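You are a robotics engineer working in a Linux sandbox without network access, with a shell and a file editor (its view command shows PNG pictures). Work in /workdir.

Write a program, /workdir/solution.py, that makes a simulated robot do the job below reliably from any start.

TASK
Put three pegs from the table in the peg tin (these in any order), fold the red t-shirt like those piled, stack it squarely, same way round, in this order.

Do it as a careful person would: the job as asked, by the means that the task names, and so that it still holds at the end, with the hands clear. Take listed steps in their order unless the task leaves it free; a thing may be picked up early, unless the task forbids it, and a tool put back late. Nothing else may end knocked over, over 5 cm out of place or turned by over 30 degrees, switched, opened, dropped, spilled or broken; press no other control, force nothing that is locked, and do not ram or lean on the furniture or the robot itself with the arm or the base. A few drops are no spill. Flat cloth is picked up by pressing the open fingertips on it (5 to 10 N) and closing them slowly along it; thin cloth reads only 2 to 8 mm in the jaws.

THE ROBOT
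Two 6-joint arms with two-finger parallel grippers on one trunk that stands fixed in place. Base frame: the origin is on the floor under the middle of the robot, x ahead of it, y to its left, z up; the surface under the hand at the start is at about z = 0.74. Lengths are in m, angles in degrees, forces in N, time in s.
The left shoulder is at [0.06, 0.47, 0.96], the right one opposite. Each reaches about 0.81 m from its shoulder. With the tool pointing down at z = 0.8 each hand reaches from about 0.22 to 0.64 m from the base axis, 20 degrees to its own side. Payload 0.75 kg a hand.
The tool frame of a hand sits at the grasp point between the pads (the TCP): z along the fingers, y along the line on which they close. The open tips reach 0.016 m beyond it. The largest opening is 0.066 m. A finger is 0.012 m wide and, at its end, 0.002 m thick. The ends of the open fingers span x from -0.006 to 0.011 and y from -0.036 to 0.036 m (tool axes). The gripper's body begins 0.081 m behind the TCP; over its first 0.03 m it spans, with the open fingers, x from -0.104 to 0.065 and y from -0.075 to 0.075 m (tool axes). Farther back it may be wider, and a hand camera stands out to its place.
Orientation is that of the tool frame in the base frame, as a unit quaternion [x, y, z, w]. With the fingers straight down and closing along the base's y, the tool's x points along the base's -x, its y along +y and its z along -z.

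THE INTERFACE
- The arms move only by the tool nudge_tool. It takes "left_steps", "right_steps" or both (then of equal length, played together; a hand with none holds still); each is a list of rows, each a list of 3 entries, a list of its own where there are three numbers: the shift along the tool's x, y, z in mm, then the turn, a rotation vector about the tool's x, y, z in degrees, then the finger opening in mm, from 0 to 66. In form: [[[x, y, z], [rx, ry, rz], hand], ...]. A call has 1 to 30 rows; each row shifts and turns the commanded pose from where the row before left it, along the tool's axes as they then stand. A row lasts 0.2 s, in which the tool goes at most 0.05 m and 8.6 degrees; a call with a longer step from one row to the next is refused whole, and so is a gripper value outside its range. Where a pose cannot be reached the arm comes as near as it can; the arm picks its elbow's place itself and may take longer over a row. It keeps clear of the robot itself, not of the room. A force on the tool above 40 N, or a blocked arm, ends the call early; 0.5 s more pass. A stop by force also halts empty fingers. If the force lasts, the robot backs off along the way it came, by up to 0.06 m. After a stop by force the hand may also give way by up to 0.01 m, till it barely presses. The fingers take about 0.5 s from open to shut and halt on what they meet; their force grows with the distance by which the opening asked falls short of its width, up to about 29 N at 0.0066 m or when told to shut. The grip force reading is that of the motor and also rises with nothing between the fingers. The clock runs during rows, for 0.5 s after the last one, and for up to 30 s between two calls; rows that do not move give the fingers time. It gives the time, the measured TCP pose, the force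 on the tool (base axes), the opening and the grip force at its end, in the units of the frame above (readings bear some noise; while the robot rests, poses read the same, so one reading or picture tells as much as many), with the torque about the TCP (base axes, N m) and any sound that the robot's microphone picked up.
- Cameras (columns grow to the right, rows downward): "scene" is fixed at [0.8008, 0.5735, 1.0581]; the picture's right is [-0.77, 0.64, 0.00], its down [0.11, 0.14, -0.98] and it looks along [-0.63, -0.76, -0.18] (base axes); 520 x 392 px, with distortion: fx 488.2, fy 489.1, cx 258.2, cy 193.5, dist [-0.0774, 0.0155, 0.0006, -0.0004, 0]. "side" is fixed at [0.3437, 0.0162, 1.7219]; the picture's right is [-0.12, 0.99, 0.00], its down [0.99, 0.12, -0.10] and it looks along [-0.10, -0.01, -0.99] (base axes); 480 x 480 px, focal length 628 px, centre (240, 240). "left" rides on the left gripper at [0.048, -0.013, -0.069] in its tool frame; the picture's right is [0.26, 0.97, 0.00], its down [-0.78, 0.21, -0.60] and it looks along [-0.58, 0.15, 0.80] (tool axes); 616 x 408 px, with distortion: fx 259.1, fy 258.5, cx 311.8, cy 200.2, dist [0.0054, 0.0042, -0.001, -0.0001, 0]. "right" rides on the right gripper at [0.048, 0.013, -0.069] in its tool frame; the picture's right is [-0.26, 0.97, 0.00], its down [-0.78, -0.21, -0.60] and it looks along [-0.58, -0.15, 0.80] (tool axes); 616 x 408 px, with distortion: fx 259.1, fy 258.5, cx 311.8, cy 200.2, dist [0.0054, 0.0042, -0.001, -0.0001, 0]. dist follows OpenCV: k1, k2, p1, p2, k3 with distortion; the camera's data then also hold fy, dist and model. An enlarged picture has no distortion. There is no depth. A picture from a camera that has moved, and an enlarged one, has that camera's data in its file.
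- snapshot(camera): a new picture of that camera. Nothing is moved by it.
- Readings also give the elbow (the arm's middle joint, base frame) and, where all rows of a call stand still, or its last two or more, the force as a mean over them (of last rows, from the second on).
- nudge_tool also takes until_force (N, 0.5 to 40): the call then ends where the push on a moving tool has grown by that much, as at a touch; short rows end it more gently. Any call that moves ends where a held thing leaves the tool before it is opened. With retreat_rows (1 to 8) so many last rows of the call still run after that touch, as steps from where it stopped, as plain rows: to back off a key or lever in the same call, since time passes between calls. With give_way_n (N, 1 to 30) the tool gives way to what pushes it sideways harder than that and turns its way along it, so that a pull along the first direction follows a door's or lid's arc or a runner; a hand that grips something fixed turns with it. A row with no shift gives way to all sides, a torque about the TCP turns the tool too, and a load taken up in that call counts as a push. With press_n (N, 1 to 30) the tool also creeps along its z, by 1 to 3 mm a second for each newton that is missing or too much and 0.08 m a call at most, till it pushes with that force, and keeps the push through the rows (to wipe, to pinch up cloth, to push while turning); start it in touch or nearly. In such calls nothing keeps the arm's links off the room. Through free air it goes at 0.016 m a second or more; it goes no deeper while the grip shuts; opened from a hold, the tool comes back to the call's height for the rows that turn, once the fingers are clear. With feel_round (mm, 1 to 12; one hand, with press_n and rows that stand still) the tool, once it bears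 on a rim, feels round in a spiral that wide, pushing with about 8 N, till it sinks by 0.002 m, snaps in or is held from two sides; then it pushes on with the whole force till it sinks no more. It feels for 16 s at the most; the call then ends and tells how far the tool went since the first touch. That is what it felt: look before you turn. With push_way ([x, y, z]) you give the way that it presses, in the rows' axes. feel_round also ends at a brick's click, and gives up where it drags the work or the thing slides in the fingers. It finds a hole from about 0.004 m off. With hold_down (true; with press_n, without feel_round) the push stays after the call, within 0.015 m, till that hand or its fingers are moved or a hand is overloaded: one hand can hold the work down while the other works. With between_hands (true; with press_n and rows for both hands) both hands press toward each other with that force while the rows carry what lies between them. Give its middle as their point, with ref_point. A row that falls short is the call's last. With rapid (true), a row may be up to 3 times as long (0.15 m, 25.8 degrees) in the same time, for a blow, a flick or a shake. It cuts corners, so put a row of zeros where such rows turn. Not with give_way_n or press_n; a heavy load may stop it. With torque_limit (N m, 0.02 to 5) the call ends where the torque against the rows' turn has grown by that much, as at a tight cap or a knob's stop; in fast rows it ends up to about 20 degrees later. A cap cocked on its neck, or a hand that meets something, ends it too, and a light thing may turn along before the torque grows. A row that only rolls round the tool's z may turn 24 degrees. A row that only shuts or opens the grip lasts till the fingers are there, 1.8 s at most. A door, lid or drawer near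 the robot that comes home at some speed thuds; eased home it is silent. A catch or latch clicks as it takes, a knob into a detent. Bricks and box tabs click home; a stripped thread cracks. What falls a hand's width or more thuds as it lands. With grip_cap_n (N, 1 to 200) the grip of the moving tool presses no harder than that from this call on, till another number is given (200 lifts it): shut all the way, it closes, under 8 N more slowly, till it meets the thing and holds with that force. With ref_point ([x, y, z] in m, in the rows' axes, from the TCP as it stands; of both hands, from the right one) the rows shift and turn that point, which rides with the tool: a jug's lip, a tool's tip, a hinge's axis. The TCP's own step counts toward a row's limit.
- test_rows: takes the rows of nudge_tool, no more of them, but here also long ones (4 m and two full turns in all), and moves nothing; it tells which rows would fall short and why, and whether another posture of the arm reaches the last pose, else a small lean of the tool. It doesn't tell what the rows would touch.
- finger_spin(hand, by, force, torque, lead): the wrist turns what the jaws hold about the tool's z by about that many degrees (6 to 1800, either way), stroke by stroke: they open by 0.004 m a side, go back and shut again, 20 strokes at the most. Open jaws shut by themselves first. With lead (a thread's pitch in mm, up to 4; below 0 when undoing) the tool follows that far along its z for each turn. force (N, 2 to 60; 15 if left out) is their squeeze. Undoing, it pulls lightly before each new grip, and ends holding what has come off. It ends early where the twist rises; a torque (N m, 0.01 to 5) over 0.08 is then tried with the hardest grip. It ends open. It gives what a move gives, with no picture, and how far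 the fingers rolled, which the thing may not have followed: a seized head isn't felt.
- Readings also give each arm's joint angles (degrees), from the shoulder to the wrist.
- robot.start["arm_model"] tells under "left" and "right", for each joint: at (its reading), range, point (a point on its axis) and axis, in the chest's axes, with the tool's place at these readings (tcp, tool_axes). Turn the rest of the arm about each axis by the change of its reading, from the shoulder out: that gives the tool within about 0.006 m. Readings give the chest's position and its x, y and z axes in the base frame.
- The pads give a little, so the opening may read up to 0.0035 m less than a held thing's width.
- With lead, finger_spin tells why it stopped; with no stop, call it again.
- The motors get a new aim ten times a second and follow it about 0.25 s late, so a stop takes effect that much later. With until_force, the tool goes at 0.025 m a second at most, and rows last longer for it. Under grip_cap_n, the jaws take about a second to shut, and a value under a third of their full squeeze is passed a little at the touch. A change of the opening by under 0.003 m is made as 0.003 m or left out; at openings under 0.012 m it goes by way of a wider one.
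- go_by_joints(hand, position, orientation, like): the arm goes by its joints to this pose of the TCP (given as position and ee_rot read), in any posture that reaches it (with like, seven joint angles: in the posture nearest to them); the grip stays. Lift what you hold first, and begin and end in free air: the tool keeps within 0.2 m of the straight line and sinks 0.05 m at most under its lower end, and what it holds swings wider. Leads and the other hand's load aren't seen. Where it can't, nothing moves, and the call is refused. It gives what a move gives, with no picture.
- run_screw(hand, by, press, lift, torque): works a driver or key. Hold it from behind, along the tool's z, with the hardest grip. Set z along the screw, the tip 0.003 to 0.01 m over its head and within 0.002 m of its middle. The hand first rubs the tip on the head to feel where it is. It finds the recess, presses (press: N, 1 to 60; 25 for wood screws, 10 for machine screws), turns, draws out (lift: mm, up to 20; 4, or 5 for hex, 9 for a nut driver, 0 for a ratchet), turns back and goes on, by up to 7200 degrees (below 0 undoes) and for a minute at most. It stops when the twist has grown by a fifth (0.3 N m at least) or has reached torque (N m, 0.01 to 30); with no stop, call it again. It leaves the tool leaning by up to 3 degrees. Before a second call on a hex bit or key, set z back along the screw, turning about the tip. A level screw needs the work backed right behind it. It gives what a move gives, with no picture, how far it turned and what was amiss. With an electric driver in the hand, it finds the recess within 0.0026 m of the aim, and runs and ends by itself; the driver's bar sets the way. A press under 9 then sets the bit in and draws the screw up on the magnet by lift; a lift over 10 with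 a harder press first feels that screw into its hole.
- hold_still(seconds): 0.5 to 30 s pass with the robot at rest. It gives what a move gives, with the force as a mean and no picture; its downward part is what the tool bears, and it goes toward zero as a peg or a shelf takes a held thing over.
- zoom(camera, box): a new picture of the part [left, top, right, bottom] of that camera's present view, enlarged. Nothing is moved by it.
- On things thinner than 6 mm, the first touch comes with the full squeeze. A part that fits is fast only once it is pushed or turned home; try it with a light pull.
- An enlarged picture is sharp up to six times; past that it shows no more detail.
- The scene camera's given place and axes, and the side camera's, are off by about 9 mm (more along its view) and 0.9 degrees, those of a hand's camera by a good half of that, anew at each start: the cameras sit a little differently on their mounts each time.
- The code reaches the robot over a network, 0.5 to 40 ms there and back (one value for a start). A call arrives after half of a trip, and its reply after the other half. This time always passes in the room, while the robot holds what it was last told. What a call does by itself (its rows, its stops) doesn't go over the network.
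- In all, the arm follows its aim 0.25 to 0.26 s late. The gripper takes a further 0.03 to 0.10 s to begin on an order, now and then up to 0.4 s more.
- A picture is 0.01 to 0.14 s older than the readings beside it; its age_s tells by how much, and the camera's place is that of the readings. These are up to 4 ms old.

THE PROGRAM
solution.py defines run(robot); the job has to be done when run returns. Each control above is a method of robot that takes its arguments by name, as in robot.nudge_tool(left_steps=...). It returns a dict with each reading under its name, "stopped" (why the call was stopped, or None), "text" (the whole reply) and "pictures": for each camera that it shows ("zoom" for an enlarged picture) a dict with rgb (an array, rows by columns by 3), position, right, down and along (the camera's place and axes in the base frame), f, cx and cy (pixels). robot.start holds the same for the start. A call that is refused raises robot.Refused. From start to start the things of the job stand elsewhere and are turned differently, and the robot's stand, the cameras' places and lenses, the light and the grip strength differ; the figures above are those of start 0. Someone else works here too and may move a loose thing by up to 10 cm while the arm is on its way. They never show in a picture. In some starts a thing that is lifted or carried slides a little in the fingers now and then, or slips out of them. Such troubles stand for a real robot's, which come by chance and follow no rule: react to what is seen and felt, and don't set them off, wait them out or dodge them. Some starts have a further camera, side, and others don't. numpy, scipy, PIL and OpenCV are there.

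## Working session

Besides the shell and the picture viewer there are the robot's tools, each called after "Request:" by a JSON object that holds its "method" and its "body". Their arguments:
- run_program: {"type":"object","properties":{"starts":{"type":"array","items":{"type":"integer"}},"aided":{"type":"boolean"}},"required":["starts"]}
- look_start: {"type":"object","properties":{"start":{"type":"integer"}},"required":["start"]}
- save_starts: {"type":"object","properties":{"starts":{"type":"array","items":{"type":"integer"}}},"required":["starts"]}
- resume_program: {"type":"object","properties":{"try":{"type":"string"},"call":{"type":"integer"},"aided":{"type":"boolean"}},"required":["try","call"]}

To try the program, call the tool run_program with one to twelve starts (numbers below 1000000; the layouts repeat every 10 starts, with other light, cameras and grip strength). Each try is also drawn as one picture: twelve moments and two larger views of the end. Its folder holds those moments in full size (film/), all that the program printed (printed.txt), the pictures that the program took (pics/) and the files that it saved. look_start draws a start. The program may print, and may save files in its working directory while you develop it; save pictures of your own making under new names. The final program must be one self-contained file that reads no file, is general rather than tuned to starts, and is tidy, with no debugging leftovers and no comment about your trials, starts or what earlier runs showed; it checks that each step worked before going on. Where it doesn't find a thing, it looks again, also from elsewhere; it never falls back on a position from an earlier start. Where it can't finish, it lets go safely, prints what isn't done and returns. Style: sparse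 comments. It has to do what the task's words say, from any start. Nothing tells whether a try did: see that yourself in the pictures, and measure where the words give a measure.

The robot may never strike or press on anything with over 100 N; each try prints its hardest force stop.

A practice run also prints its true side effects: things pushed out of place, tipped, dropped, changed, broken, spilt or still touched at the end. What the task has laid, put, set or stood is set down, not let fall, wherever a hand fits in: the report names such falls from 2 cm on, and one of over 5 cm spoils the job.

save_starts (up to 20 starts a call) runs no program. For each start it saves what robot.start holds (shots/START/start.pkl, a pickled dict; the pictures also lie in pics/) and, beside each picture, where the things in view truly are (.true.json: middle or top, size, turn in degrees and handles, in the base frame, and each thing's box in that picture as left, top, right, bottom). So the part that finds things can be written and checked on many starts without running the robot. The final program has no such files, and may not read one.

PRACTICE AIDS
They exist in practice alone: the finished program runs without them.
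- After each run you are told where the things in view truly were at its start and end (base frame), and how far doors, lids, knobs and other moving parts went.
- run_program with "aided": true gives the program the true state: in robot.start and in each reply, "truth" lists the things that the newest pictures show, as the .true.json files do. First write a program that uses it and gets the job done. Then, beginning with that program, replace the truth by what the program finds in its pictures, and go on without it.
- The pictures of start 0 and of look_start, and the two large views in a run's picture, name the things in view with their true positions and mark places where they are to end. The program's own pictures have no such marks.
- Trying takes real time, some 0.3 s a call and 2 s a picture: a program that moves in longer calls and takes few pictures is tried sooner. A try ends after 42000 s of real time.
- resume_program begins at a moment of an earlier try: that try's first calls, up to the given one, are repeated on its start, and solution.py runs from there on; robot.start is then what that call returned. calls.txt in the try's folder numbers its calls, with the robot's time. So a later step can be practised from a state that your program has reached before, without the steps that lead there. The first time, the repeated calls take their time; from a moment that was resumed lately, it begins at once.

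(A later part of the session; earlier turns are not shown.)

```bash
cd /workdir && cat src/a_core.py
```

```text
"""Puts the pegs in the tin, then folds the red t-shirt and stacks it on the pile.

A pose is [x, y, z, yaw, lean_x, lean_y] of the point between the fingertips. With yaw 0 the
fingers close along y; the lean (degrees) is the way they point off the vertical.
A place is [x, y, angle] of a thing on the table.
"""
import cv2
import numpy as np
from scipy import ndimage
from scipy.optimize import minimize
from scipy.spatial.distance import cdist
from scipy.spatial.transform import Rotation

HANDS = ("left", "right")
SIDE = {"left": 1, "right": -1}
TABLE = 0.74
TIP = np.array([0.002, 0.0, 0.016])
DOWN = np.diag([-1.0, 1.0, -1.0])
UP = np.array([0.0, 0.0, 1.0, 0.0, 0.0, 0.0])
OPEN = 66.0
BASE_EDGE = 0.245


class GiveUp(Exception):
    pass


def norm(v):
    return np.linalg.norm(v, axis=-1)


def unit(v):
    return v / norm(v)


def way(degrees):
    return np.stack([np.cos(np.radians(degrees)), np.sin(np.radians(degrees))], -1)


def bearing(v):
    return np.degrees(np.arctan2(v[..., 1], v[..., 0]))


def wrap(angle, about=0.0, period=360.0):
    return (angle - about + period / 2) % period - period / 2 + about


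def spin(vector):
    return cv2.Rodrigues(np.asarray(vector, float))[0]


def to_table(place, points):
    c, s = way(place[2])
    return np.asarray(points, float) @ [[c, s], [-s, c]] + place[:2]


def to_thing(place, points):
    c, s = way(place[2])
    return (np.asarray(points, float) - place[:2]) @ [[c, -s], [s, c]]


def pose(xy, z, yaw, lean=0.0, toward=None):
    return np.r_[xy[0], xy[1], z, yaw, lean * way(yaw if toward is None else toward)]


def raised(p, z):
    return np.r_[p[:2], z, p[3:]]


def shifted(p, xy, up=0.0):
    return p + np.r_[xy[0], xy[1], up, 0, 0, 0]


def frame(p):
    """The TCP and the tool's axes for a pose."""
    axes = spin(np.radians([p[5], -p[4], 0])) @ spin([0, 0, np.radians(p[3])]) @ DOWN
    return p[:3] - axes @ TIP, axes


def backed(p, height):
    """The pose drawn back along its fingers, by that height."""
    along = frame(p)[1][:, 2]
    return shifted(p, height * along[:2] / along[2], height)


def dip(p, opening):
    """How far the lowest corner of the fingertips lies under the pose."""
    across, along, _ = frame(p)[1][2]
    return (0.0085 * abs(across) + opening / 2 * abs(along)) * UP


def base_lean(p):
    """How far ahead a hand may lean at that pose before its body meets the robot's base."""
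    room = p[0] - BASE_EDGE - 0.015 * abs(way(p[3])[1]) + 0.35 * max(p[2] - 0.75, 0) + max(p[2] - 0.87, 0)
    return np.degrees(np.arcsin(np.clip(room / 0.1, -0.6, 1)))


def hand_body(p):
    """Points in the body of a hand at that pose: its fingers' rail, and its cameras."""
    rail = np.mgrid[-0.03:0.03:3j, -0.075:0.075:7j, -0.14:-0.08:3j].reshape(3, -1)
    cameras = np.mgrid[-0.104:0.065:8j, -0.025:0.025:3j, -0.14:-0.08:3j].reshape(3, -1)
    tcp, axes = frame(p)
    return tcp + np.c_[rail, cameras].T @ axes.T


def hand_gap(first, second):
    return cdist(hand_body(first), hand_body(second)).min()


def off_table(p):
    return hand_body(raised(p, max(p[2], TABLE)))[:, 2].min() > TABLE + 0.004


# ---------------------------------------------------------------- arms

class Arm:
    """An arm's geometry, with the offsets of its six joints and of its camera's mount."""

    def __init__(self, name, start):
        model = start["arm_model"][name]
        points = np.array(model["point"])
        self.shoulder = points[1] + start["chest position"]
        self.upper = norm(points[3] - points[1])
        self.fore = norm(points[5] - points[3])
        self.hand = norm(model["tcp"] - points[5])
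        self.offsets = np.zeros(12)

    def heading(self, xy):
        return bearing(np.asarray(xy)[..., :2] - self.shoulder[:2])

    def radius(self, xy):
        return norm(np.asarray(xy)[..., :2] - self.shoulder[:2])

    def joints(self, tcp, axes):
        """A point on each joint's axis, and the axes."""
        wrist = tcp - self.hand * axes[:, 2]
        reach = wrist - self.shoulder
        across = unit(np.cross([0, 0, 1], reach))
        cosine = (self.upper ** 2 + reach @ reach - self.fore ** 2) / (2 * self.upper * norm(reach))
        elbow = self.shoulder + self.upper * spin(-across * np.arccos(min(cosine, 1))) @ unit(reach)
        fore = unit(wrist - elbow)
        bend = np.cross(fore, axes[:, 2])
        bend = unit(bend * np.sign(bend @ across) + 0.02 * across)
        return (np.array([self.shoulder, self.shoulder, elbow, wrist, wrist, wrist]),
                np.array([[0, 0, 1], across, across, fore, bend, axes[:, 2]]))

    def bend(self, tcp, axes, sign=1):
        """The turn and shift that take the hand from as read to as it is (or back, with -1)."""
        turn, shift = np.eye(3), np.zeros(3)
        for point, axis, angle in zip(*self.joints(tcp, axes), sign * self.offsets):
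            step = spin(axis * angle)
            turn, shift = turn @ step, turn @ (point - step @ point) + shift
        return turn, shift

    def command(self, p):
        tcp, axes = frame(p)
        turn, shift = self.bend(tcp, axes, -1)
        return turn @ tcp + shift, turn @ axes

    def true_pose(self, tcp, axes):
        turn, shift = self.bend(tcp, axes)
        tcp, axes = turn @ tcp + shift, turn @ axes
        lean = np.degrees(np.arccos(min(-axes[2, 2], 1))) * way(bearing(axes[:, 2]))
        upright = spin(np.radians([-lean[1], lean[0], 0])) @ axes
        yaw = wrap(bearing(-upright[:, 0]), self.heading(tcp - self.hand * axes[:, 2]))
        return np.r_[tcp + axes @ TIP, yaw, lean]

    def reaches(self, p, margin=0.008):
        tcp, axes = self.command(p)
        (_, _, elbow, wrist, _, _), (_, _, _, fore, bend, along) = self.joints(tcp, axes)
        return (norm(wrist - self.shoulder) < self.upper + self.fore - 0.002 - margin
                and elbow[2] - self.shoulder[2] > self.upper * np.cos(np.radians(79))
                and fore @ along > np.cos(np.radians(122))
                and bend @ axes[:, 1] > np.cos(np.radians(166))
                and abs(p[3] - self.heading(wrist)) < 170)

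    def wrist_bend(self, p):
        """How far the hand is bent down from the forearm; near 0 the wrist would have to flip over."""
        _, (_, across, _, fore, _, along) = self.joints(*self.command(p))
        return np.degrees(np.arctan2(np.cross(fore, along) @ across, fore @ along))

    def leaning(self, xy, z, yaw, least=0, most=46, toward=None):
        """The most upright pose there that is in reach, or None."""
        poses = (pose(xy, z, yaw, lean, toward) for lean in range(int(least), most, 2))
        return next((p for p in poses if self.reaches(p - 0.012 * UP, 0.014)), None)

    def eased(self, p):
        """The pose, leant and drawn in as far as is needed to reach it and to keep off the robot's base."""
        p, out = np.r_[p[:4], min(p[4], base_lean(p)), p[5]], way(self.heading(p))
        leant = (p + np.r_[-short * out, 0, 0, lean * out]
                 for short in (0, 0.006, 0.012, 0.02, 0.03) for lean in range(0, 90, 2))
        return next((q for q in leant if self.reaches(q) and off_table(q)), p)

    def stance(self, wish, slack=0):
        """The pose in reach that is most like the one wished for, with the fingertips nearly level."""
        turn, ahead, aside = np.mgrid[-slack:slack + 1:10, -48:49:3, -30:31:3].reshape(3, -1)
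        yaw = wish[3] + turn
        lean = ahead[:, None] * way(yaw) + aside[:, None] * way(yaw + 90)
        poses = np.c_[np.tile(wish[:3], (len(yaw), 1)), yaw, lean]
        wrists = wish[:2] - 0.2 * np.radians(lean)
        for k in np.argsort(0.4 * abs(turn) + norm(lean - wish[4:]) + 1.5 * abs(aside), kind="stable"):
            if (self.radius(wrists[k]) < self.upper + self.fore + 0.01 and lean[k, 0] <= base_lean(poses[k])
                    and self.reaches(poses[k] - 0.01 * UP, 0.012)):
                return poses[k]
        return self.eased(wish)


def leg(poses=None, grip=None, speed=0.22, rows=1):
    """A part of a move: the poses and openings to end with, by hand."""
    return poses or {}, grip or {}, speed, rows


class Body:
    """Moves the hands between true poses and takes their pictures."""

    def __init__(self, robot):
        self.robot = robot
        self.now = robot.start
        self.arm = {h: Arm(h, robot.start) for h in HANDS}
        self.sent = {h: self.reading(h) for h in HANDS}
        self.grip = {h: OPEN for h in HANDS}

    def reading(self, hand):
        return (np.array(self.now[hand + "_position"]),
                Rotation.from_quat(self.now[hand + "_ee_rot"]).as_matrix())

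    def at(self, hand):
        return self.arm[hand].true_pose(*self.reading(hand))

    def aim(self, hand):
        return self.arm[hand].true_pose(*self.sent[hand])

    def width(self, hand):
        return self.now[hand + "_gripper_width"]

    def lag(self, hand):
        """What must be added to a pose to make up for the joints' friction, going on as last moved."""
        return np.r_[np.clip((self.aim(hand) - self.at(hand))[:3], -0.025, 0.025), 0, 0, 0]

    def plan(self, legs, stride=1):
        """For each hand that moves, its rows, each with the command that it ends at."""
        hands = [h for h in HANDS if any(h in poses or h in grip for poses, grip, _, _ in legs)]
        aim = {h: self.aim(h) for h in hands}
        sent, opening = dict(self.sent), dict(self.grip)
        plan = {h: [] for h in hands}
        for poses, grip, speed, count in legs:
            goal = {h: self.arm[h].eased(poses[h]) if h in poses else aim[h] for h in hands}
            for h in hands:
                change = goal[h] - aim[h]
                count = max(count, norm(change[:3]) / (0.2 * speed * stride))
                count = max(count, norm(change[3:]) / (7.8 * stride))
            count = int(np.ceil(count))
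            for h in hands:
                widths = np.linspace(opening[h], grip.get(h, opening[h]), count + 1)
                for p, width in zip(np.linspace(aim[h], goal[h], count + 1)[1:], widths[1:]):
                    (was, axes), (tcp, new) = sent[h], self.arm[h].command(p)
                    shift = 1000 * (tcp - was) @ axes
                    turn = np.degrees(Rotation.from_matrix(axes.T @ new).as_rotvec())
                    if stride == 1:
                        shift *= min(1, 49.5 / (norm(shift) + 1e-9))
                        turn *= min(1, 8.5 / (norm(turn) + 1e-9))
                    sent[h] = was + axes @ shift / 1000, axes @ spin(np.radians(turn))
                    plan[h].append(([shift.tolist(), turn.tolist(), float(width)], sent[h]))
                aim[h], opening[h] = goal[h], widths[-1]
        return plan

    def can(self, *legs):
        rows = {h + "_steps": [row for row, _ in rows][:30] for h, rows in self.plan(legs, 4).items()}
        try:
            return "fall short" not in self.robot.test_rows(**rows)["text"]
        except self.robot.Refused:
            return False

    def move(self, *legs, **options):
        """Plays the legs; False if the move was stopped or fell short."""
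        plan = self.plan(legs)
        for first in range(0, len(next(iter(plan.values()))), 30):
            part = {h: rows[first:first + 30] for h, rows in plan.items()}
            try:
                self.now = self.robot.nudge_tool(
                    **{h + "_steps": [row for row, _ in rows] for h, rows in part.items()}, **options)
            except self.robot.Refused:
                return False
            arrived = not self.now["stopped"] and "out of reach" not in self.now["text"]
            for h, rows in part.items():
                (_, _, self.grip[h]), self.sent[h] = rows[-1]
                (tcp, axes), (aim, wanted) = self.reading(h), self.sent[h]
                arrived &= norm(tcp - aim) < 0.06 and np.trace(axes.T @ wanted) > 2.97
            if not arrived:
                for h in part:
                    self.sent[h] = self.reading(h)
                    if self.width(h) > 0.025:
                        self.grip[h] = min(1000 * self.width(h), OPEN)
                return False
        return True

    def detour(self, starts, goals):
        """Poses to go by where the hands would else pass too near each other, or None."""
        pairs = np.linspace([starts[h] for h in HANDS], [goals[h] for h in HANDS], 9)[1:-1]
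        left, right = min(pairs, key=lambda pair: hand_gap(*pair))
        if hand_gap(left, right) > 0.04:
            return None
        for gap in np.arange(0.015, 0.1, 0.015):
            apart = np.r_[gap * unit((left - right)[:2]), 0, 0, 0, 0]
            if hand_gap(left + apart, right - apart) > 0.06:
                break
        return {"left": left + apart, "right": right - apart}

    def travel(self, poses, grip=None, height=TABLE + 0.1):
        """Goes to the poses, keeping the fingertips above that height on the way."""
        starts = {h: raised(self.aim(h), max(height * (h in poses), self.aim(h)[2])) for h in HANDS}
        goals = {h: raised(p, max(height, p[2])) for h, p in poses.items()}
        legs = []
        if any(self.aim(h)[2] < height - 0.01 for h in poses):
            legs.append(leg({h: starts[h] for h in poses}))
        via = self.detour(starts, {**starts, **goals})
        if via:
            legs.append(leg(via))
        legs.append(leg({**starts, **goals} if via else goals, grip))
        if any(p[2] < height for p in poses.values()):
            legs.append(leg(poses))
        return self.move(*legs)

    def look(self, hands=HANDS):
        return [View(self.robot.snapshot(camera=h)["pictures"][h], self.arm[h], self.reading(h))
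                for h in hands]
```

```bash
cd /workdir && sed -n 1,330p src/d_shirt.py
```

```text
# ---------------------------------------------------------------- the shirt

# Half the outline of a shirt that lies flat: along it from the collar's tips, and across.
HALF_SHIRT = np.array([(-0.007, 0), (0, 0.055), (-0.018, 0.07), (-0.046, 0.15), (-0.125, 0.22),
                       (-0.19, 0.19), (-0.175, 0.156), (-0.43, 0.156)])
SHIRT = np.r_[HALF_SHIRT[:0:-1] * [1, -1], HALF_SHIRT]
HEM, FLANK = HALF_SHIRT[-1]
COLLAR_X = 0.228
HEM_SPAN = 0.284

# The fold edge's way onto the pile: how far short of its place it is, and how high over the pile.
ONTO_PILE = [(0.225, 0.09), (0.139, 0.125), (0.068, 0.12), (0.031, 0.078), (0.008, 0.035)]


def shirt_depth(points):
    """How far inside the flat shirt's outline the points lie; below 0 outside."""
    place = np.array([0.7, 0.0, 0.0])
    shape = filled(to_table(place, SHIRT))
    return sample(distance_to(~shape) - distance_to(shape), to_table(place, points))


SHIRT_POINTS = lattice(0.5, 0.52, 0.004) + [HEM / 2, 0]
SHIRT_DEPTH = shirt_depth(SHIRT_POINTS)


class Cloth:
    """The red shirt's outline, from above."""

    def __init__(self, views, area, z, level):
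        red, count = share(views, "red", z)
        self.mask = ndimage.binary_fill_holes(largest(grow(grow((red > level) & area, 1), -1)))
        self.points = SPOTS[self.mask]
        if len(self.points) * CELL ** 2 < 0.008:
            raise GiveUp("the red shirt wasn't found")
        self.evidence = blur((2.0 * self.mask - 1) * (count > 0), 1.5)
        self.face_up = (share(views, "yellow", z)[0][grow(self.mask, -4)] > 0.35).sum() > 50

    def tip(self, direction, among=slice(None)):
        points = self.points[among]
        points = points if len(points) else self.points
        reach = points @ unit(direction)
        return points[reach > reach.max() - 0.003].mean(0)

    def corner(self, direction, among):
        """The tip that way, and the way from it into the cloth."""
        tip = self.tip(direction, among)
        return tip, unit(self.points[norm(self.points - tip) < 0.05].mean(0) - tip - 0.005 * direction)

    def depth(self, point, inward):
        """How far the point lies inside the edge, going that way into the cloth."""
        steps = np.arange(0, 0.07, 0.001)
        return steps[sample(np.float32(self.mask), point - steps[:, None] * inward) > 0.5].max(initial=0.01)

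    def corners(self):
        """The corners of the largest triangle in the outline."""
        hull = cv2.convexHull(np.float32(self.points))[:, 0].astype(float)
        a, b = hull[:, None, None] - hull, hull[None, :, None] - hull
        area = a[..., 0] * b[..., 1] - a[..., 1] * b[..., 0]
        return hull[list(np.unravel_index(area.argmax(), area.shape))]

    def fit(self, place, part):
        """The place near this one at which that part of the flat shirt's outline fits best."""
        part = part & (abs(SHIRT_DEPTH) < 0.02)
        middle = SHIRT_POINTS[part].mean(0)
        fitted, _ = refine(self.evidence, SHIRT_POINTS[part] - middle, np.sign(SHIRT_DEPTH[part]),
                           np.r_[to_table(place, middle), place[2]])
        return np.r_[to_table(fitted, -middle), fitted[2]]

    def locate(self):
        """The place of the collar's middle, with the angle from the hem toward it."""
        u, v = SHIRT_POINTS.T
        weights = np.sign(SHIRT_DEPTH) * (abs(SHIRT_DEPTH) < 0.025) * np.where(u < 0.85 * HEM, 0.4, 1)
        middle = np.array([HEM / 2, 0])
        rough, _ = search(self.evidence, SHIRT_POINTS - middle, weights + 0.2 * (SHIRT_DEPTH > 0),
                          range(-180, 180, 10), norm(SPOTS - self.points.mean(0)) < 0.1, 4)
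        rough = np.r_[to_table(rough, -middle), rough[2]]
        collar = self.fit(rough, (u > -0.07) & (abs(v) < 0.13))
        hem = to_table(self.fit(rough, u < -0.24), [HEM, 0])
        return np.r_[collar[:2], bearing(collar[:2] - hem)]

    def locate_hem(self):
        """The same, going by the lower part alone."""
        lower = SHIRT_POINTS[:, 0] < -0.25
        band, middle = lower & (abs(SHIRT_DEPTH) < 0.025), np.array([-0.34, 0])
        rough, _ = search(self.evidence, SHIRT_POINTS[band] - middle, np.sign(SHIRT_DEPTH[band]),
                          range(-180, 180, 6), self.mask, 3)
        return self.fit(np.r_[to_table(rough, -middle), rough[2]], lower)

    def misfit(self, place, below=0.0):
        """The area by which the outline differs from the flat shirt's, sleeves aside, as a share of that."""
        u, v = SHIRT_POINTS.T
        body = ((abs(v) < FLANK - 0.005) | (u < -0.22)) & (u < (below or 1))
        wrong = (2 * sample(np.float32(self.mask), to_table(place, SHIRT_POINTS)) - 1) * SHIRT_DEPTH < -0.003
        return (wrong & body).sum() / ((SHIRT_DEPTH > 0) & body).sum()

    def sleeves(self, place):
        """How far the shorter sleeve stands out from the body."""
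        u, v = to_thing(place, self.points).T
        return min((side * v[u > -0.2]).max(initial=0) for side in (1, -1)) - FLANK


class Folder:
    """Spreads, folds and stacks the shirt."""

    def __init__(self, room):
        self.room, self.body = room, room.body
        self.middle = min(0.006, SPOTS[room.table, 1].max() - 0.25)
        self.length, self.width = room.pile.length + 0.007, room.pile.width + 0.006
        self.cloth = self.place = self.flat_place = None
        self.attempts = iter(range(20))

    def make_room(self):
        room = self.room
        half = np.array([(0.2, 0.26), (0.66, 0.26), (0.74, 0.18)])
        room.park_tin(filled(np.r_[half, half[::-1] * [1, -1]] + [0, self.middle])
                      | room.pile_lane(np.array([0.35, self.middle, 0])))
        over = SPOTS[room.pile.mask, 1].max() - (self.middle - 0.24)
        if over > 0:
            room.seek_pile()
            aside = (over + 0.035) * way(room.pile.place[2] - 90)
            room.slide_pile(room.pile.place + np.r_[aside, 0], (0.03, 0.008, 10))

    def see(self, z=TABLE + 0.004, level=0.55):
        views = []
        for x, y, height, toe in ((0.27, 0.14, 1.07, 0), (0.4, 0.14, 1.04, 0), (0.36, 0.16, 1.02, 45)):
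            views += self.room.look_from({h: pose((x, self.middle + y * SIDE[h]), height, -toe * SIDE[h], -8)
                                          for h in HANDS})
        self.cloth = Cloth(views, self.room.table, z, level)

    def see_heap(self):
        room, views = self.room, []
        middle = self.cloth.points.mean(0)
        for turn in (0, -50):
            views += room.look_from({
                "left": pose(middle + 0.02 * way(turn), TABLE + 0.29, turn - 20, -20),
                "right": pose((middle[0] + 0.002 * turn, middle[1] - 0.32), TABLE + 0.28, 80 + turn / 3, 0)})
        self.cloth = Cloth(views, room.table, TABLE + 0.006, 0.85)

    def outline(self):
        """The outline's points along and across the shirt."""
        return to_thing(self.place, self.cloth.points).T

    # ------------------------------------------------------------ taking hold and letting go

    def holds(self, hands=HANDS, least=0.0006):
        return all(least < self.body.width(h) < 0.012 for h in hands)

    def stances(self, wishes, slack=0):
        """Poses like those wished for that are in reach and keep the hands apart."""
        arms = self.body.arm
        poses = {h: arms[h].stance(p, slack) for h, p in wishes.items()}
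        if len(poses) < 2 or hand_gap(*poses.values()) > 0.04:
            return poses
        inward = unit((wishes["right"] - wishes["left"])[:2])
        choices = []
        for h, wish in wishes.items():
            options = [arms[h].stance(wish + np.r_[0, 0, 0, turn, SIDE[h] * apart * inward])
                       for turn in range(-slack, slack + 1, 10) for apart in (0, 9, 18, 30)]
            choices.append([(0.4 * abs(p[3] - wish[3]) + norm(p[4:]) + 1.5 * abs(p[4:] @ way(p[3] + 90)), p)
                            for p in options])
        pairs = [(a + b, p, q) for a, p in choices[0] for b, q in choices[1]]
        for _, *poses in sorted(pairs, key=lambda pair: pair[0]):
            if hand_gap(*poses) > 0.04:
                return dict(zip(wishes, poses))
        return self.pair({h: p[:2] for h, p in wishes.items()}, wishes["left"][2],
                         {h: p[3] for h, p in wishes.items()})

    def pair(self, spots, z, yaws):
        """Poses for both hands over the spots, leant apart as far as is needed."""
        inward = bearing(spots["right"] - spots["left"])
        for apart in range(0, 48, 4):
            poses = {h: arm.eased(pose(spots[h], z, yaws[h], SIDE[h] * apart, inward))
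                     for h, arm in self.body.arm.items()}
            if hand_gap(*poses.values()) > 0.045:
                break
        return poses

    def take(self, edges, bite, opening, slack=0, yaws=None, hover=0.035, firm=(0.0013,) * 3):
        """Pinches up the edges, each a point and the way into the cloth; gives the poses held in, or None."""
        body, held = self.body, {}
        yaws = yaws or {h: wrap(bearing(inward) + 90, body.arm[h].heading(edge), 180)
                        for h, (edge, inward) in edges.items()}
        poses = self.stances({h: pose(np.maximum(edge + bite * inward, [BASE_EDGE - 0.01, -1]), TABLE, yaws[h])
                              for h, (edge, inward) in edges.items()}, slack)
        for deeper, least in zip((0, 0.007, 0.014), firm):
            starts, ends, wide = {}, {}, min(opening + 1.5 * deeper, OPEN / 1000)
            for h, (_, inward) in edges.items():
                if h not in held:
                    p = shifted(poses[h], deeper * inward + 0.005 * np.sin(200 * deeper) * way(poses[h][3]))
                    closing = way(p[3] + 90) * (way(p[3] + 90) @ inward) * wide / 2
                    starts[h] = shifted(p, -closing) + dip(p, wide)
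                    ends[h] = shifted(p, -0.2 * closing) + dip(p, 0)
            over, grip = {h: p + hover * UP for h, p in starts.items()}, dict.fromkeys(starts, 1000 * wide)
            if deeper:
                body.move(leg({h: body.aim(h) + 0.006 * UP for h in over}, dict.fromkeys(over, 20), rows=2),
                          leg({h: p + 0.01 * UP for h, p in over.items()}, speed=0.12), leg(over, grip, rows=2))
            elif not body.travel(over, grip, TABLE + hover + 0.07):
                continue
            self.pinch(starts, ends)
            held.update({h: p for h, p in ends.items() if self.holds([h], least)})
            if len(held) == len(edges):
                return {h: held[h] for h in edges}
        self.let_go(dict.fromkeys(edges, (0, 0)))
        return None

    def pinch(self, starts, ends):
        """Presses the open fingertips down and shuts them, so that the outer one scoops up the edge."""
        body = self.body
        lag = {h: body.lag(h) for h in starts}
        press = {h: lag[h] - 0.0047 * (body.arm[h].radius(p) / 0.37) ** 1.3 * UP for h, p in starts.items()}
        body.move(leg({h: p + lag[h] + 0.01 * UP for h, p in starts.items()}, speed=0.12),
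                  leg({h: p + press[h] for h, p in starts.items()}, speed=0.045))
        for _ in range(2):
            if body.move(leg({h: p + press[h] for h, p in ends.items()}, dict.fromkeys(ends, 0), rows=4),
                         leg({h: p + press[h] + 0.004 * UP for h, p in ends.items()}, rows=2)):
                break

    def let_go(self, onward):
        """Opens the hands and draws them on and up, so that what they held falls flat."""
        body = self.body
        here = {h: body.aim(h) for h in onward}
        grip = {h: min(1000 * body.width(h) + 19, OPEN) for h in onward}
        for _ in range(2):
            if body.move(leg({h: p + 0.004 * UP for h, p in here.items()}, grip, rows=2),
                         leg({h: shifted(p, onward[h], 0.014) for h, p in here.items()}, speed=0.07, rows=2),
                         leg({h: shifted(p, onward[h], 0.085) for h, p in here.items()})):
                break

    def put_down(self, poses, onward):
        body = self.body
        body.move(leg({h: p + dip(p, 0) + body.lag(h) for h, p in poses.items()}, speed=0.08))
        self.let_go(onward)

    # ------------------------------------------------------------ spreading

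    def spread(self, untouched):
        """Lays the shirt out flat and face down, with its collar toward the robot."""
        last, passes = None, 0
        for attempt in self.attempts:
            self.see()
            cloth = self.cloth
            place, by_hem = cloth.locate(), cloth.locate_hem()
            misfit = cloth.misfit(place)
            body_flat = misfit < 0.019 + 0.004 * passes
            sleeves_out = cloth.sleeves(place) > 0.027 - 0.003 * passes
            in_place = all(abs(place[:2] - [COLLAR_X + 0.002, self.middle]) < [0.015 + 0.001 * passes, 0.03])
            hem_alone = cloth.misfit(by_hem, -0.25) < 0.03 and (
                misfit > 0.05 if last == "shoulders" else misfit > 0.27 and way(by_hem[2])[0] > -0.7)
            self.place = place = by_hem if hem_alone else place
            ahead = way(place[2])[0]
            if misfit > 0.27 and not hem_alone:
                if untouched and attempt < 3:
                    untouched = not self.open_heap()
                else:
                    self.shake_out(attempt)
                last = None
            elif ahead * (1 if cloth.face_up else -1) < -0.3:
                self.turn_over()
                last = None
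            elif body_flat and sleeves_out and in_place and ahead < -0.98 and not cloth.face_up:
                self.flat_place = place
                return
            else:
                ends = {"shoulders": self.shoulders(0.14 + 0.02 * (passes % 2)), "hem": self.hem_corners()}
                dull = "shoulders" if hem_alone or last == "shoulders" and not body_flat else "hem"
                last = min(ends, key=lambda end: max(self.stretch(ends[end]), 0.7) + 0.02 * (end == dull))
                (self.spread_by_hem if last == "hem" else self.spread_by_shoulders)(ends[last])
                passes += 1
        raise GiveUp("the shirt couldn't be laid out flat")

    def stretch(self, edges):
        return max(self.body.arm[h].radius(edge) for h, (edge, _) in edges.items())

    def sides(self):
        """For each hand, the sign of its side across the shirt, as it will lie face down."""
        return {h: SIDE[h] * (1 if self.cloth.face_up else -1) for h in HANDS}

    def shoulders(self, at):
        (u, v), edges = self.outline(), {}
        for h, side in self.sides().items():
            out = min(at, (side * v[u > -0.12]).max(initial=0.03) - 0.015)
            edges[h] = (to_table(self.place, [u[abs(v - side * out) < 0.006].max(initial=-0.1), side * out]),
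                        -way(self.place[2] + 20 * side))
        return edges

    def hem_corners(self):
        outward = {h: way(self.place[2] + 135 * side) for h, side in self.sides().items()}
        return {h: (self.cloth.tip(out, self.outline()[0] < -0.26), -out) for h, out in outward.items()}

    def line(self, place, span, z, yaws):
        return self.pair({h: to_table(place, [0, SIDE[h] * span / 2]) for h in HANDS}, z, yaws)

    def hang(self, held, spot, height, span, toe):
        """Lifts the held edges till the shirt hangs over the spot; False if a hand loses hold."""
        yaws = {h: -SIDE[h] * toe for h in HANDS}

        def at(x, up):
            return leg(self.line(np.r_[x, spot[1], 0], span, TABLE + up, yaws))

        here = np.mean([p[0] for p in held.values()])
        lifted = here + np.clip(spot[0] - here, -0.22, 0.22)
        legs = [leg({h: p + 0.06 * UP for h, p in held.items()}, speed=0.15), at((here + lifted) / 2, 0.2)]
        turn = wrap(bearing((held["left"] - held["right"])[:2]) - 90)
        if held["left"][2] > TABLE + 0.1:
            legs = []
        elif abs(turn) > 35:
            legs[1:] = [leg(self.line(np.r_[0.4, spot[1], turn / 2], min(span, 0.24), TABLE + 0.24,
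                                      {h: (held[h][3] + yaws[h]) / 2 for h in HANDS})), at((0.4 + lifted) / 2, 0.3)]
        self.body.move(*legs, at(lifted, height + 0.03), at(spot[0], height + 0.03),
                       leg(at(spot[0], height)[0], rows=3))
        return self.holds()

    def lower(self, length, span, end, travel, toe):
        """Lays the hanging shirt out, going that far along x to the end."""
        def at(x, height):
            return self.line(np.r_[x, end[1], 0], span, TABLE + height, {h: -SIDE[h] * toe for h in HANDS})

        def on_slope(height):
            left = height - 0.025 + max(abs(travel) - length + 0.025, 0) * min(1, (height - 0.025) / 0.15)
            return leg(at(end[0] - np.sign(travel) * min(left, abs(travel)), height))

        heights = (length - 0.03, 0.175, 0.1, 0.05, 0.025)
        if not self.body.move(*map(on_slope, heights)):
            self.body.move(*[on_slope(z) for z in heights if z < max(self.body.aim("left")[2] - TABLE, 0.03)])
        self.put_down(at(end[0], 0.008), {h: (0.022 * np.sign(travel), 0.008 * SIDE[h]) for h in HANDS})

    def lay(self, held, length, span, end, travel, toe):
        if self.hang(held, (end[0] - travel, end[1]), length + 0.03, span, toe):
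            self.lower(length, span, end, travel, toe)
        else:
```

```bash
cd /workdir && sed -n 330,630p src/d_shirt.py; cat src/e_run.py
```

```text
        else:
            self.after_slip(held)

    def after_slip(self, held):
        if self.body.aim("left")[2] < TABLE + 0.15 or not any(self.holds([h]) for h in HANDS):
            self.put_down({h: p + 0.01 * UP if self.holds([h]) else self.body.aim(h) for h, p in held.items()},
                          dict.fromkeys(HANDS, (0, 0)))
        else:
            self.trail(0.26)

    def trail(self, span):
        """Lays out what hangs from the raised hands, so that its lowest corners come to lie nearest the robot."""
        self.hang({h: self.body.aim(h) for h in HANDS}, (0.235, self.middle), 0.5, span, 25)
        self.lower(0.47, span, (0.68, self.middle), 0.445, 25)

    def lay_away(self, held):
        if held:
            self.lay(held, 0.39, HEM_SPAN, (COLLAR_X + 0.418, self.middle), 0.418, 35)

    def spread_by_hem(self, edges):
        self.lay_away(self.take(edges, 0.02, 0.034, 20))

    def spread_by_shoulders(self, edges):
        held = self.take(edges, 0.018, 0.032, 40)
        if held:
            span = norm((held["left"] - held["right"])[:2]) + 0.003
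            higher = 0.55 * (0.13 - span / 2)
            self.lay(held, 0.35 + max(higher, 0), span, (COLLAR_X + 0.052 - higher, self.middle), -0.4, 70)

    def open_heap(self):
        """Hangs the heap from its two near corners, each in the hand of the other side."""
        self.see_heap()
        corners, middle = self.cloth.corners(), self.cloth.points.mean(0)
        near = sorted(corners[np.argsort(corners[:, 0])[:2]], key=lambda p: -p[1])
        yaw = bearing(near[1] - near[0]) + 90
        held = self.take({h: (p, unit(middle - p)) for h, p in zip(HANDS, near)}, 0.025, 0.045, 40,
                         dict.fromkeys(HANDS, yaw), 0.06)
        if held:
            self.lay_away(self.swap_hands(held, yaw))
        return bool(held)

    def turn_over(self):
        """Gathers the shirt up on the left by its hem, to hang it the other way round."""
        held = self.take(dict(zip(HANDS[::-1], self.hem_corners().values())), 0.02, 0.034, 20)
        if held and self.hang(held, (0.38, self.middle + 0.03), 0.42, 0.25, 0):
            def at(y, turn, height):
                return self.line(np.r_[0.385, y, turn], 0.23, TABLE + height, dict.fromkeys(HANDS, 0.85 * turn))

            self.body.move(leg(at(0.07, 45, 0.42)), leg(at(0.11, 90, 0.42)), leg(at(0.11, 90, 0.14)))
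            self.lay_away(self.swap_hands(at(0.1, 90, 0.02), 77))
        elif held:
            self.after_slip(held)

    def swap_hands(self, held, yaw):
        """Lays the held corners one behind the other, where each hand reaches both, and takes each in the other."""
        spots = {"left": np.array([0.275, -0.01]), "right": np.array([0.505, -0.01])}
        ends = self.stances({h: pose(spots[h], TABLE + 0.008, min(held[h][3] + 80 - yaw, 85)) for h in HANDS}, 30)

        def on_the_way(t):
            poses = {h: held[h] + t * (ends[h] - held[h]) for h in HANDS}
            across = (poses["left"] - poses["right"])[:2]
            wider = max(0.21 + 0.03 * t - norm(across), 0) / 2 * unit(across)
            return leg({h: shifted(p, SIDE[h] * wider, 0.08) for h, p in poses.items()})

        self.body.move(leg({h: p + 0.03 * UP for h, p in held.items()}, speed=0.15),
                       *map(on_the_way, (0, 0.33, 0.67)),
                       leg({h: p + 0.07 * UP for h, p in ends.items()}),
                       leg({h: p + 0.012 * UP for h, p in ends.items()}, speed=0.12))
        self.put_down(ends, dict.fromkeys(HANDS, (0, 0)))
        for _ in range(2):
            self.see()
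            edges = {h: (self.cloth.tip(way(out), norm(self.cloth.points - spots[was]) < 0.08), -way(out))
                     for h, was, out in (("left", "right", -55), ("right", "left", -125))}
            held = self.take(edges, 0.022, 0.036, 40, {"left": -115, "right": -35})
            if held:
                break
        return held

    def shake_out(self, attempt):
        """Hangs the shirt from the corners nearest the robot, which last hung lowest, and lays it out again."""
        body = self.body
        if len(self.cloth.points) * CELL ** 2 < 0.045:
            self.see_heap()
        for out in range(35 + 8 * (attempt % 3), 100, 12):
            edges = {h: self.cloth.corner(way(180 - SIDE[h] * out), arm.radius(self.cloth.points) < 0.68)
                     for h, arm in body.arm.items()}
            if norm(edges["left"][0] - edges["right"][0]) > 0.12:
                break
        held = self.take(edges, 0.02, 0.038, 30, {h: SIDE[h] * (90 - out) for h in HANDS}, 0.05)
        if not held:
            return
        across = (held["left"] - held["right"])[:2]
        span = min(norm(across), HEM_SPAN)

        def at(part, span):
            place = np.r_[0.36, self.middle, part * wrap(bearing(across) - 90)]
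            yaws = {h: part * held[h][3] for h in HANDS}
            return leg(self.line(place, span, TABLE + 0.26 - 0.12 * part, yaws), rows=2)

        body.move(leg({h: p + 0.06 * UP for h, p in held.items()}, speed=0.15), at(0.6, span), at(0, span))
        while self.holds() and span < HEM_SPAN:
            span = min(span + 0.03, HEM_SPAN)
            arrived, reached = body.move(at(0, span)), norm((body.at("left") - body.at("right"))[:2])
            if not arrived or reached < span - 0.02:
                span = reached + 0.004
                break
        if attempt % 5 == 4:
            body.move(leg({"left": body.aim("left") + 0.04 * UP}, {"left": 30}, speed=0.08))
        self.trail(span)

    # ------------------------------------------------------------ folding

    def lay_over(self, held, spots, height, sweep, yaws=None):
        """Lays the held edges over to the spots, in an arc too low to drag the rest along."""
        half = {h: norm(spots[h] - p[:2]) / 2 for h, p in held.items()}
        ends = self.stances({h: pose(spots[h], TABLE + height, yaws[h] if yaws else p[3]) for h, p in held.items()})

        def at(t, trail):
            rise = {h: max(min((1 - abs(2 * t - 1)) * half[h] + 0.014, 0.9 * half[h] + 0.004), height * (t > 0.5))
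                    for h in held}
            return leg({h: raised(p + t * (ends[h] - p), TABLE + rise[h] + trail) + dip(ends[h], 0)
                        for h, p in held.items()}, speed=0.15, rows=2)

        arrived = self.body.move(at(0.02, 0.016), at(0.2, 0.016), at(0.42, 0.016),
                                 at(0.6, 0.008), at(0.8, 0), at(1, 0.008))
        if not arrived and all(norm(self.body.aim(h)[:2] - p[:2]) < 1.3 * half[h] for h, p in held.items()):
            ends, sweep = {h: p + 0.01 * UP for h, p in held.items()}, -sweep / 2
        self.put_down(ends, {h: sweep * unit(spots[h] - p[:2]) for h, p in held.items()})

    def fold_side(self, hand, part):
        """Folds in what lies farthest out there on that hand's side, unless that is little."""
        side, half = -SIDE[hand], self.width / 2 - (0.01 if part == "sleeve" else 0.014)
        along, out = way(self.place[2]), side * way(self.place[2] + 90)
        u, v = self.outline()
        if part == "sleeve":
            edge = self.cloth.tip(out + 0.2 * along, u > -0.138)
        elif part == "hem":
            edge = self.cloth.tip(out, abs(u - u[side * v > half + 0.02].min(initial=0) - 0.04) < 0.004)
        else:
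            edge = self.cloth.tip(out)
        flap = (edge - self.place[:2]) @ out - half
        if flap < 0.026:
            return
        bite = min(0.017, flap / 2)
        held = self.take({hand: (edge, -out)}, bite, bite + 0.015, 10)
        if held:
            grip = held[hand][:2]
            beyond = max((grip - self.place[:2]) @ out - half, 0.008)
            self.lay_over(held, {hand: grip - 2 * beyond * out}, 0.016, 0.03)
        self.see()

    def flank(self, hand, along):
        """How far out the shirt reaches on that hand's side, at that place along it."""
        u, v = self.outline()
        return min(np.percentile(-SIDE[hand] * v[abs(u - along) < 0.015], 99), self.width / 2 + 0.025)

    def take_end(self, spots, toe, margin, firm):
        """Pinches the end that is toward the robot, at the spots along and across the shirt."""
        grips = {h: (to_table(self.place, spots[h]), -way(self.place[2] - SIDE[h] * toe)) for h in HANDS}
        depth = max(self.cloth.depth(*grip) for grip in grips.values())
        edges = {h: (point - depth * inward, inward) for h, (point, inward) in grips.items()}
        yaws = {h: wrap(bearing(inward) + 90, -90, 180) for h, (_, inward) in grips.items()}
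        return self.take(edges, depth, depth + margin, 20, yaws, 0.06, firm)

    def take_fold(self):
        u, v = self.outline()
        across = {h: -SIDE[h] * (self.flank(h, np.percentile(u, 99.7) - 0.036) - 0.018) for h in HANDS}
        spots = {h: (u[abs(v - at) < 0.008].max(initial=u.min()) - 0.026, at) for h, at in across.items()}
        return self.take_end(spots, 0, 0.016, (0.0019,) * 3)

    def take_shoulders(self):
        """Takes each shoulder together with the side that is folded in over it."""
        (u, v), spots = self.outline(), {}
        top = np.percentile(u, 99.7)
        for h in HANDS:
            corner = u[-SIDE[h] * v > self.flank(h, top - 0.056) - 0.009].max()
            along = np.clip(corner - 0.018, top - 0.07, top - 0.046)
            spots[h] = along, -SIDE[h] * (self.flank(h, along - 0.01) - 0.017)
        return self.take_end(spots, 32, 0.012, (0.0029, 0.0025, 0.0019))

    def fold_over(self):
        """Lays the shoulders over onto the hem, so that the chest shows."""
        held = self.take_shoulders()
        if held:
            u, v = self.outline()
            top, hem = np.percentile(u, [99.8, 1])
            aside = np.diff([np.percentile(v[abs(u - at) < 0.03], [2, 98]).mean()
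                             for at in (top - 0.07, hem + 0.06)])
            crease = top - self.length - 0.013
            spots = {h: to_table(self.place, to_thing(self.place, p[:2]) * [-1, 1]
                                 + np.r_[2 * crease, aside - 0.004 * SIDE[h]]) for h, p in held.items()}
            self.lay_over(held, spots, 0.03, 0.026, dict.fromkeys(HANDS, -90))

    def see_packet(self):
        self.see(TABLE + 0.012, 0.7)
        place = bounds(self.cloth.mask)[0]
        self.place = np.r_[place[:2], wrap(place[2], 180, 90)]

    def excess(self):
        """By how much the shirt is longer and wider than those on the pile."""
        return np.ptp(self.outline(), axis=1) - [self.length, self.width]

    def neat(self, slack):
        (longer, wider), area = self.excess(), np.ptp(self.outline(), axis=1).prod()
        return (self.cloth.face_up and abs(longer - 0.005) < 0.026 + slack and abs(wider) < 0.024 + slack
                and len(self.cloth.points) * CELL ** 2 > (0.78 - 4 * slack) * area)

    def fold(self, slack):
        """Folds the sides in and the top over; False if that didn't come out neatly."""
        for hand in HANDS:
            for part in ("sleeve", "hem", "rest", "rest"):
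                self.fold_side(hand, part)
        if abs(self.outline()[1]).max() > self.width / 2 + 0.025 + slack:
            return False
        for _ in range(3):
            self.fold_over()
            self.see_packet()
            if self.excess()[0] < 0.13:
                break
        return self.neat(slack)

    def unfold(self):
        """Hangs the folded shirt from its collar alone, so that its sides swing out again."""
        self.place = self.flat_place
        if self.cloth.face_up:
            held, back = self.take_fold(), way(self.place[2])
            if held:
                near = {h: shifted(p, (held["left"][0] - 0.295) * back, 0.015) for h, p in held.items()}
                self.body.move(leg({h: p + 0.03 * UP for h, p in held.items()}, speed=0.1),
                               leg({h: p + 0.015 * UP for h, p in near.items()}, speed=0.16))
                self.put_down(near, dict.fromkeys(HANDS, 0.014 * back))
            self.see()
            self.place = np.r_[to_table(self.place, [self.outline()[0].min(), 0]), self.place[2] - 180]
        self.spread_by_shoulders(self.shoulders(0.062))

    # ------------------------------------------------------------ stacking

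    def fetch_pile(self):
        """Pushes the pile in line between the folded shirt and the robot; False if it doesn't get there."""
        room, behind = self.room, self.outline()[0].max() + 0.046 + self.length / 2
        room.seek_pile()
        goal = np.r_[to_table(self.place, [behind, 0]), self.place[2] - 180]
        return goal[0] > BASE_EDGE + 0.045 and room.slide_pile(goal, (0.014, 0.009, 5), self.cloth.mask) < 3

    def stack(self, slack):
        """Stacks the folded shirt; False if it is still on the table and has to be folded anew."""
        for _ in range(3):
            if not self.fetch_pile():
                self.room.return_pile()
                continue
            held = self.take_fold()
            if held and self.draw_onto_pile(held):
                return True
            self.see_packet()
            if not self.neat(slack):
                break
        return False

    def draw_onto_pile(self, held):
        """Draws the shirt up onto the pile by its fold, with only its end trailing; False if it was laid back."""
        body, pile = self.body, self.room.pile
        start = np.r_[to_table(self.place, [self.outline()[0].max(), 0]), self.place[2]]
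        end = np.r_[to_table(pile.place, [-self.length / 2 - 0.005, 0]), pile.place[2] + 180]
        grips = {h: to_thing(start, p[:2]) - [0, 0.002 * SIDE[h]] for h, p in held.items()}

        def at(short, height):
            place = end + short / norm((end - start)[:2]) * (start - end)
            return self.pair({h: to_table(place, grip) for h, grip in grips.items()}, pile.z + height,
                             {h: p[3] + place[2] - start[2] for h, p in held.items()})

        body.move(leg({h: p + 0.03 * UP for h, p in held.items()}, speed=0.1),
                  *[leg(at(*stop), speed=0.16) for stop in ONTO_PILE[:2]])
        if not self.holds():
            body.move(leg({h: p + (0.03 if self.holds([h]) else 0.12) * UP for h, p in held.items()}, speed=0.16))
            self.put_down({h: p + (0.01 if self.holds([h]) else 0.1) * UP for h, p in held.items()},
                          dict.fromkeys(HANDS, 0.014 * way(start[2])))
            return False
        for stop in ONTO_PILE[2:]:
            body.move(leg(at(*stop), speed=0.16))
        self.put_down(at(0, 0.018), dict.fromkeys(HANDS, 0.014 * way(end[2])))
        pile.colour = "stacked"
        return True

    def stacked_squarely(self):
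        room, pile, views = self.room, self.room.pile, []
        for p in (room.lookout("right", pile.place, -35), room.lookout("right", pile.place, 35),
                  pose(pile.place[:2] + 0.02, TABLE + 0.33, 0, -18)):
            views += room.look_from({"right": p, "left": room.stand_by(pile.place)})[1:]
        self.cloth = Cloth(views, room.table, pile.z + 0.012, 0.6)
        points = to_thing(pile.place, self.cloth.points)
        over = np.r_[points.max(0), -points.min(0)] - np.tile([self.length, self.width], 2) / 2
        return self.cloth.face_up and over.min() > -0.025 and over.max() < 0.022




# ---------------------------------------------------------------- the job

STEPS = ["pegs in the tin", "shirt folded", "shirt stacked"]


def work(room, undone):
    room.survey()
    if not room.stow_pegs():
        raise GiveUp("a peg couldn't be taken")
    folder = Folder(room)
    for slack in (0, 0.006, 0.012):
        undone[:] = STEPS[1:]
        if not room.return_pile():
            raise GiveUp("the pile couldn't be put back to fold the shirt anew")
        folder.make_room()
        if slack:
            folder.unfold()
        folder.spread(untouched=not slack)
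        if folder.fold(slack):
            undone[:] = STEPS[2:]
            if folder.stack(slack + 0.004):
                break
    else:
        raise GiveUp("the shirt couldn't be brought onto the pile neatly folded")
    if not folder.stacked_squarely():
        raise GiveUp("the shirt doesn't lie squarely on the pile")
    undone.clear()


def run(robot):
    room, undone = Room(robot), list(STEPS)
    try:
        work(room, undone)
    except GiveUp as reason:
        print(f"Stopped: {reason}.")
    for name, put_back in (("pile", room.return_pile), ("tin", room.return_tin)):
        try:
            back = put_back()
        except GiveUp:
            back = False
        if not back:
            undone.append(f"{name} back in its place")
    room.body.travel({h: pose((0.3, 0.2 * SIDE[h]), 1.05, 0) for h in HANDS}, dict.fromkeys(HANDS, OPEN))
    print("Not done: " + ", ".join(undone) + "." if undone else "Done.")
```

```bash
cd /workdir && cat tmp/p1.py; ls runs | tail -26; cat dev/build.sh; cat dev/exp19.py; sed -n 1,80p dev/spy.py
```

```text
exec(open('/workdir/dev/load.py').read())
run=sys.argv[1]
for s in sys.argv[2].split(','):
    L=load(f'{run}_start{s}')
    arms={h:Arm(h,L[0]) for h in HANDS}
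    print('==',s)
    groups=[];cur=[]
    for e in L:
        if e['call']=='nudge_tool' and e['who'].startswith(('slide_pile','push<')): cur.append(e)
        elif cur: groups.append(cur); cur=[]
    for g in groups:
        h=[k[:-6] for k in g[-1]['kw'] if k.endswith('_steps')][0]
        g=[e for e in g if list(k for k in e['kw'] if k.endswith('_steps'))==[h+'_steps']]
        out=[]
        for e in g[:-1]:
            arms[h].offsets=e['offsets'][h]
            p=arms[h].true_pose(np.array(e[h+'_position']),Rotation.from_quat(e[h+'_ee_rot']).as_matrix())
            F=e[h+'_force']
            out.append(f"z{(p[2]-.74)*1e3:4.1f} F{np.hypot(*F[:2]):2.0f},{F[2]:3.0f}"+('!' if e['stopped'] else ' '))
            if len(out)==1: p0=p
        print(f"#{g[0]['n']} {h[0]} ({p0[0]:.2f},{p0[1]:.2f}) r{arms[h].radius(p0):.2f} yaw{p0[3]:4.0f} lean{norm(p0[4:]):3.0f} ->({p[0]:.2f},{p[1]:.2f})",' | '.join(out))
fake3
fake30
fake31
fake32
fake33
fake34
fake35
fake36
fake4
fake40
fake41
fake42
fake43
fake44
fake45
fake46
fake47
fake48
fake49
fake5
fake50
fake51
fake6
fake7
fake8
fake9
#!/bin/sh
# usage: dev/build.sh dev/expN.py
cd /workdir; cat src/[a-y]_*.py dev/ids.py dev/spy.py $1 > solution.py; python -m pyflakes solution.py 2>/dev/null; python -c "import ast;ast.parse(open('solution.py').read())"
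def peek(tag,cams=()): pass
CLOSE=(); LIMIT=16000


# dev only: records every call
import pickle as _pk, time as _tm, traceback as _tb, sys as _sys
_LOG=[]; _TXT=[]; _T0=_tm.time(); _G={'spy':None,'stage':'','n':0}
class _Late(BaseException): pass
def _fmt(x):
    if isinstance(x,(np.ndarray,float)): return str(np.round(x,3).tolist())
    if isinstance(x,dict): return '{'+', '.join(f'{k}:{_fmt(v)}' for k,v in x.items())+'}'
    if isinstance(x,(tuple,list)): return '('+' '.join(map(_fmt,x))+')'
    return str(x)
def say(*a):
    _TXT.append(' '.join(map(_fmt,a)))
    with open('log.txt','a') as f: f.write(_TXT[-1]+'\n')
def _dump(): _pk.dump(_LOG,open('log.pkl','wb'))
def _who():
    return '<'.join([f.name for f in _tb.extract_stack()[::-1] if f.name not in('<lambda>','_slip','_who','note','call','move','look','<listcomp>','<dictcomp>','travel','can','run','_run','_w','look_from')][:4])
class Spy:
    def __init__(s,r):
        s.r=r; s.Refused=r.Refused; s.start=r.start; s.n=0; s.body=None; s.truth={}; s.note(r.start,'start',{})
    def note(s,o,name,kw):
        e={k:v for k,v in o.items() if k!='pictures'}; e.update(n=s.n,call=name,who=_who(),kw=kw,pictures={})
        for c,p in (o.get('pictures') or {}).items():
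            e['pictures'][c]=dict(p,rgb=None,jpg=cv2.imencode('.jpg',p['rgb'],[cv2.IMWRITE_JPEG_QUALITY,97,cv2.IMWRITE_JPEG_SAMPLING_FACTOR,cv2.IMWRITE_JPEG_SAMPLING_FACTOR_444])[1])
        if s.body: e['offsets']={h:a.offsets.copy() for h,a in s.body.arm.items()}
        for t in o.get('truth') or []: s.truth[t['name']]=t
        _LOG.append(e)
    def __getattr__(s,name):
        def call(**kw):
            if _tm.time()-_T0>LIMIT: raise _Late()
            try: o=getattr(s.r,name)(**kw)
            except s.r.Refused as x: say('REFUSED',name,_who(),x); raise
            s.n+=1; s.note(o,name,kw)
            if name=='test_rows' and 'fall short' in o['text']: say(f'#{s.n}',_who(),o['text'][:150].replace('\n',' '))
            return o
        return call
def peek(tag,cams=('side','scene')):
    spy=_G['spy']
    for c in cams:
        if c in spy.start['pictures']: spy.snapshot(camera=c); _LOG[-1]['tag']=tag
    t=spy.truth.get('red t-shirt')
    if t: say('   PEEK',tag,{k:v for k,v in t.items() if k not in('name','corners')})
def _wrap(cls,name,after=None,before=None):
    f=getattr(cls,name)
    def _w(self,*a,**k):
        n=len(_LOG); t=_tm.process_time()
        if before: before(self,a,k)
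        r=f(self,*a,**k)
        if after: after(self,a,k,r,n)
        return r
    setattr(cls,name,_w)
_mv=Body.move; FAULTS=[]
import re as _re
def _slip(body,plan,f):
    n=max(int(f[2]*len(next(iter(plan.values())))),1); say('FAULT',f,n)
    body.now=body.robot.nudge_tool(**{h+'_steps':[r for r,_ in rows[:n]] for h,rows in plan.items()})
    for h,rows in plan.items(): (_,_,body.grip[h]),body.sent[h]=rows[n-1]
    hs=[h for h in f[3] if h in plan]; here={h:body.aim(h) for h in hs}
    _mv(body,leg({h:p+.003*UP for h,p in here.items()},dict.fromkeys(hs,30),rows=2),leg({h:backed(p,.03*abs(frame(p)[1][2,2])) for h,p in here.items()},rows=3),leg({h:backed(p,.04*abs(frame(p)[1][2,2])) for h,p in here.items()},dict.fromkeys(hs,0),rows=3))
    return False
def move(body,*legs,**kw):
    spy=_G['spy']; spy.body=body; who=_who()
    plan=body.plan(legs); goal={h:body.arm[h].true_pose(*r[-1][1]) for h,r in plan.items()}
    hit=None
    for f in FAULTS:
        if _re.match(f[0],who):
            f[1]-=1
            if f[1]==0: hit=f
    ok=_slip(body,plan,hit) if hit else _mv(body,*legs,**kw); o=body.now
    say(f"#{spy.n} {who} rows {len(next(iter(plan.values())))} t {o['t']} real {_tm.time()-_T0:.0f}",'' if ok else f"FAILED {o['stopped']}",*[f"\n     {h[0]} {np.round(g[:3],3).tolist()} {np.round(g[3:]).tolist()} e {np.round((body.at(h)-g)[:3]*1e3).tolist()} F {o[h+'_force']} w {o[h+'_gripper_width']*1e3:.1f}" for h,g in goal.items()])
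    first=who.split('<')[0]
    if first in('hang','lower','draw_onto_pile','lay_over','turn_over','shake_out'):
        _G['n']+=1; peek(f"{_G['stage']}>{first}{_G['n']}",('scene',))
    if any(k in who for k in CLOSE) and first in('pinch',):
        for h in plan: spy.snapshot(camera=h); _LOG[-1]['close']=(_G['stage'],who)
    return ok
Body.move=move
def _seen(self,a,k,r,n):
    _G['k']=_G.get('k',0)+1; _G['n']=0
    tag=_G['stage']=f"{_G['k']}"+'.'+_who().split('<')[1]
```

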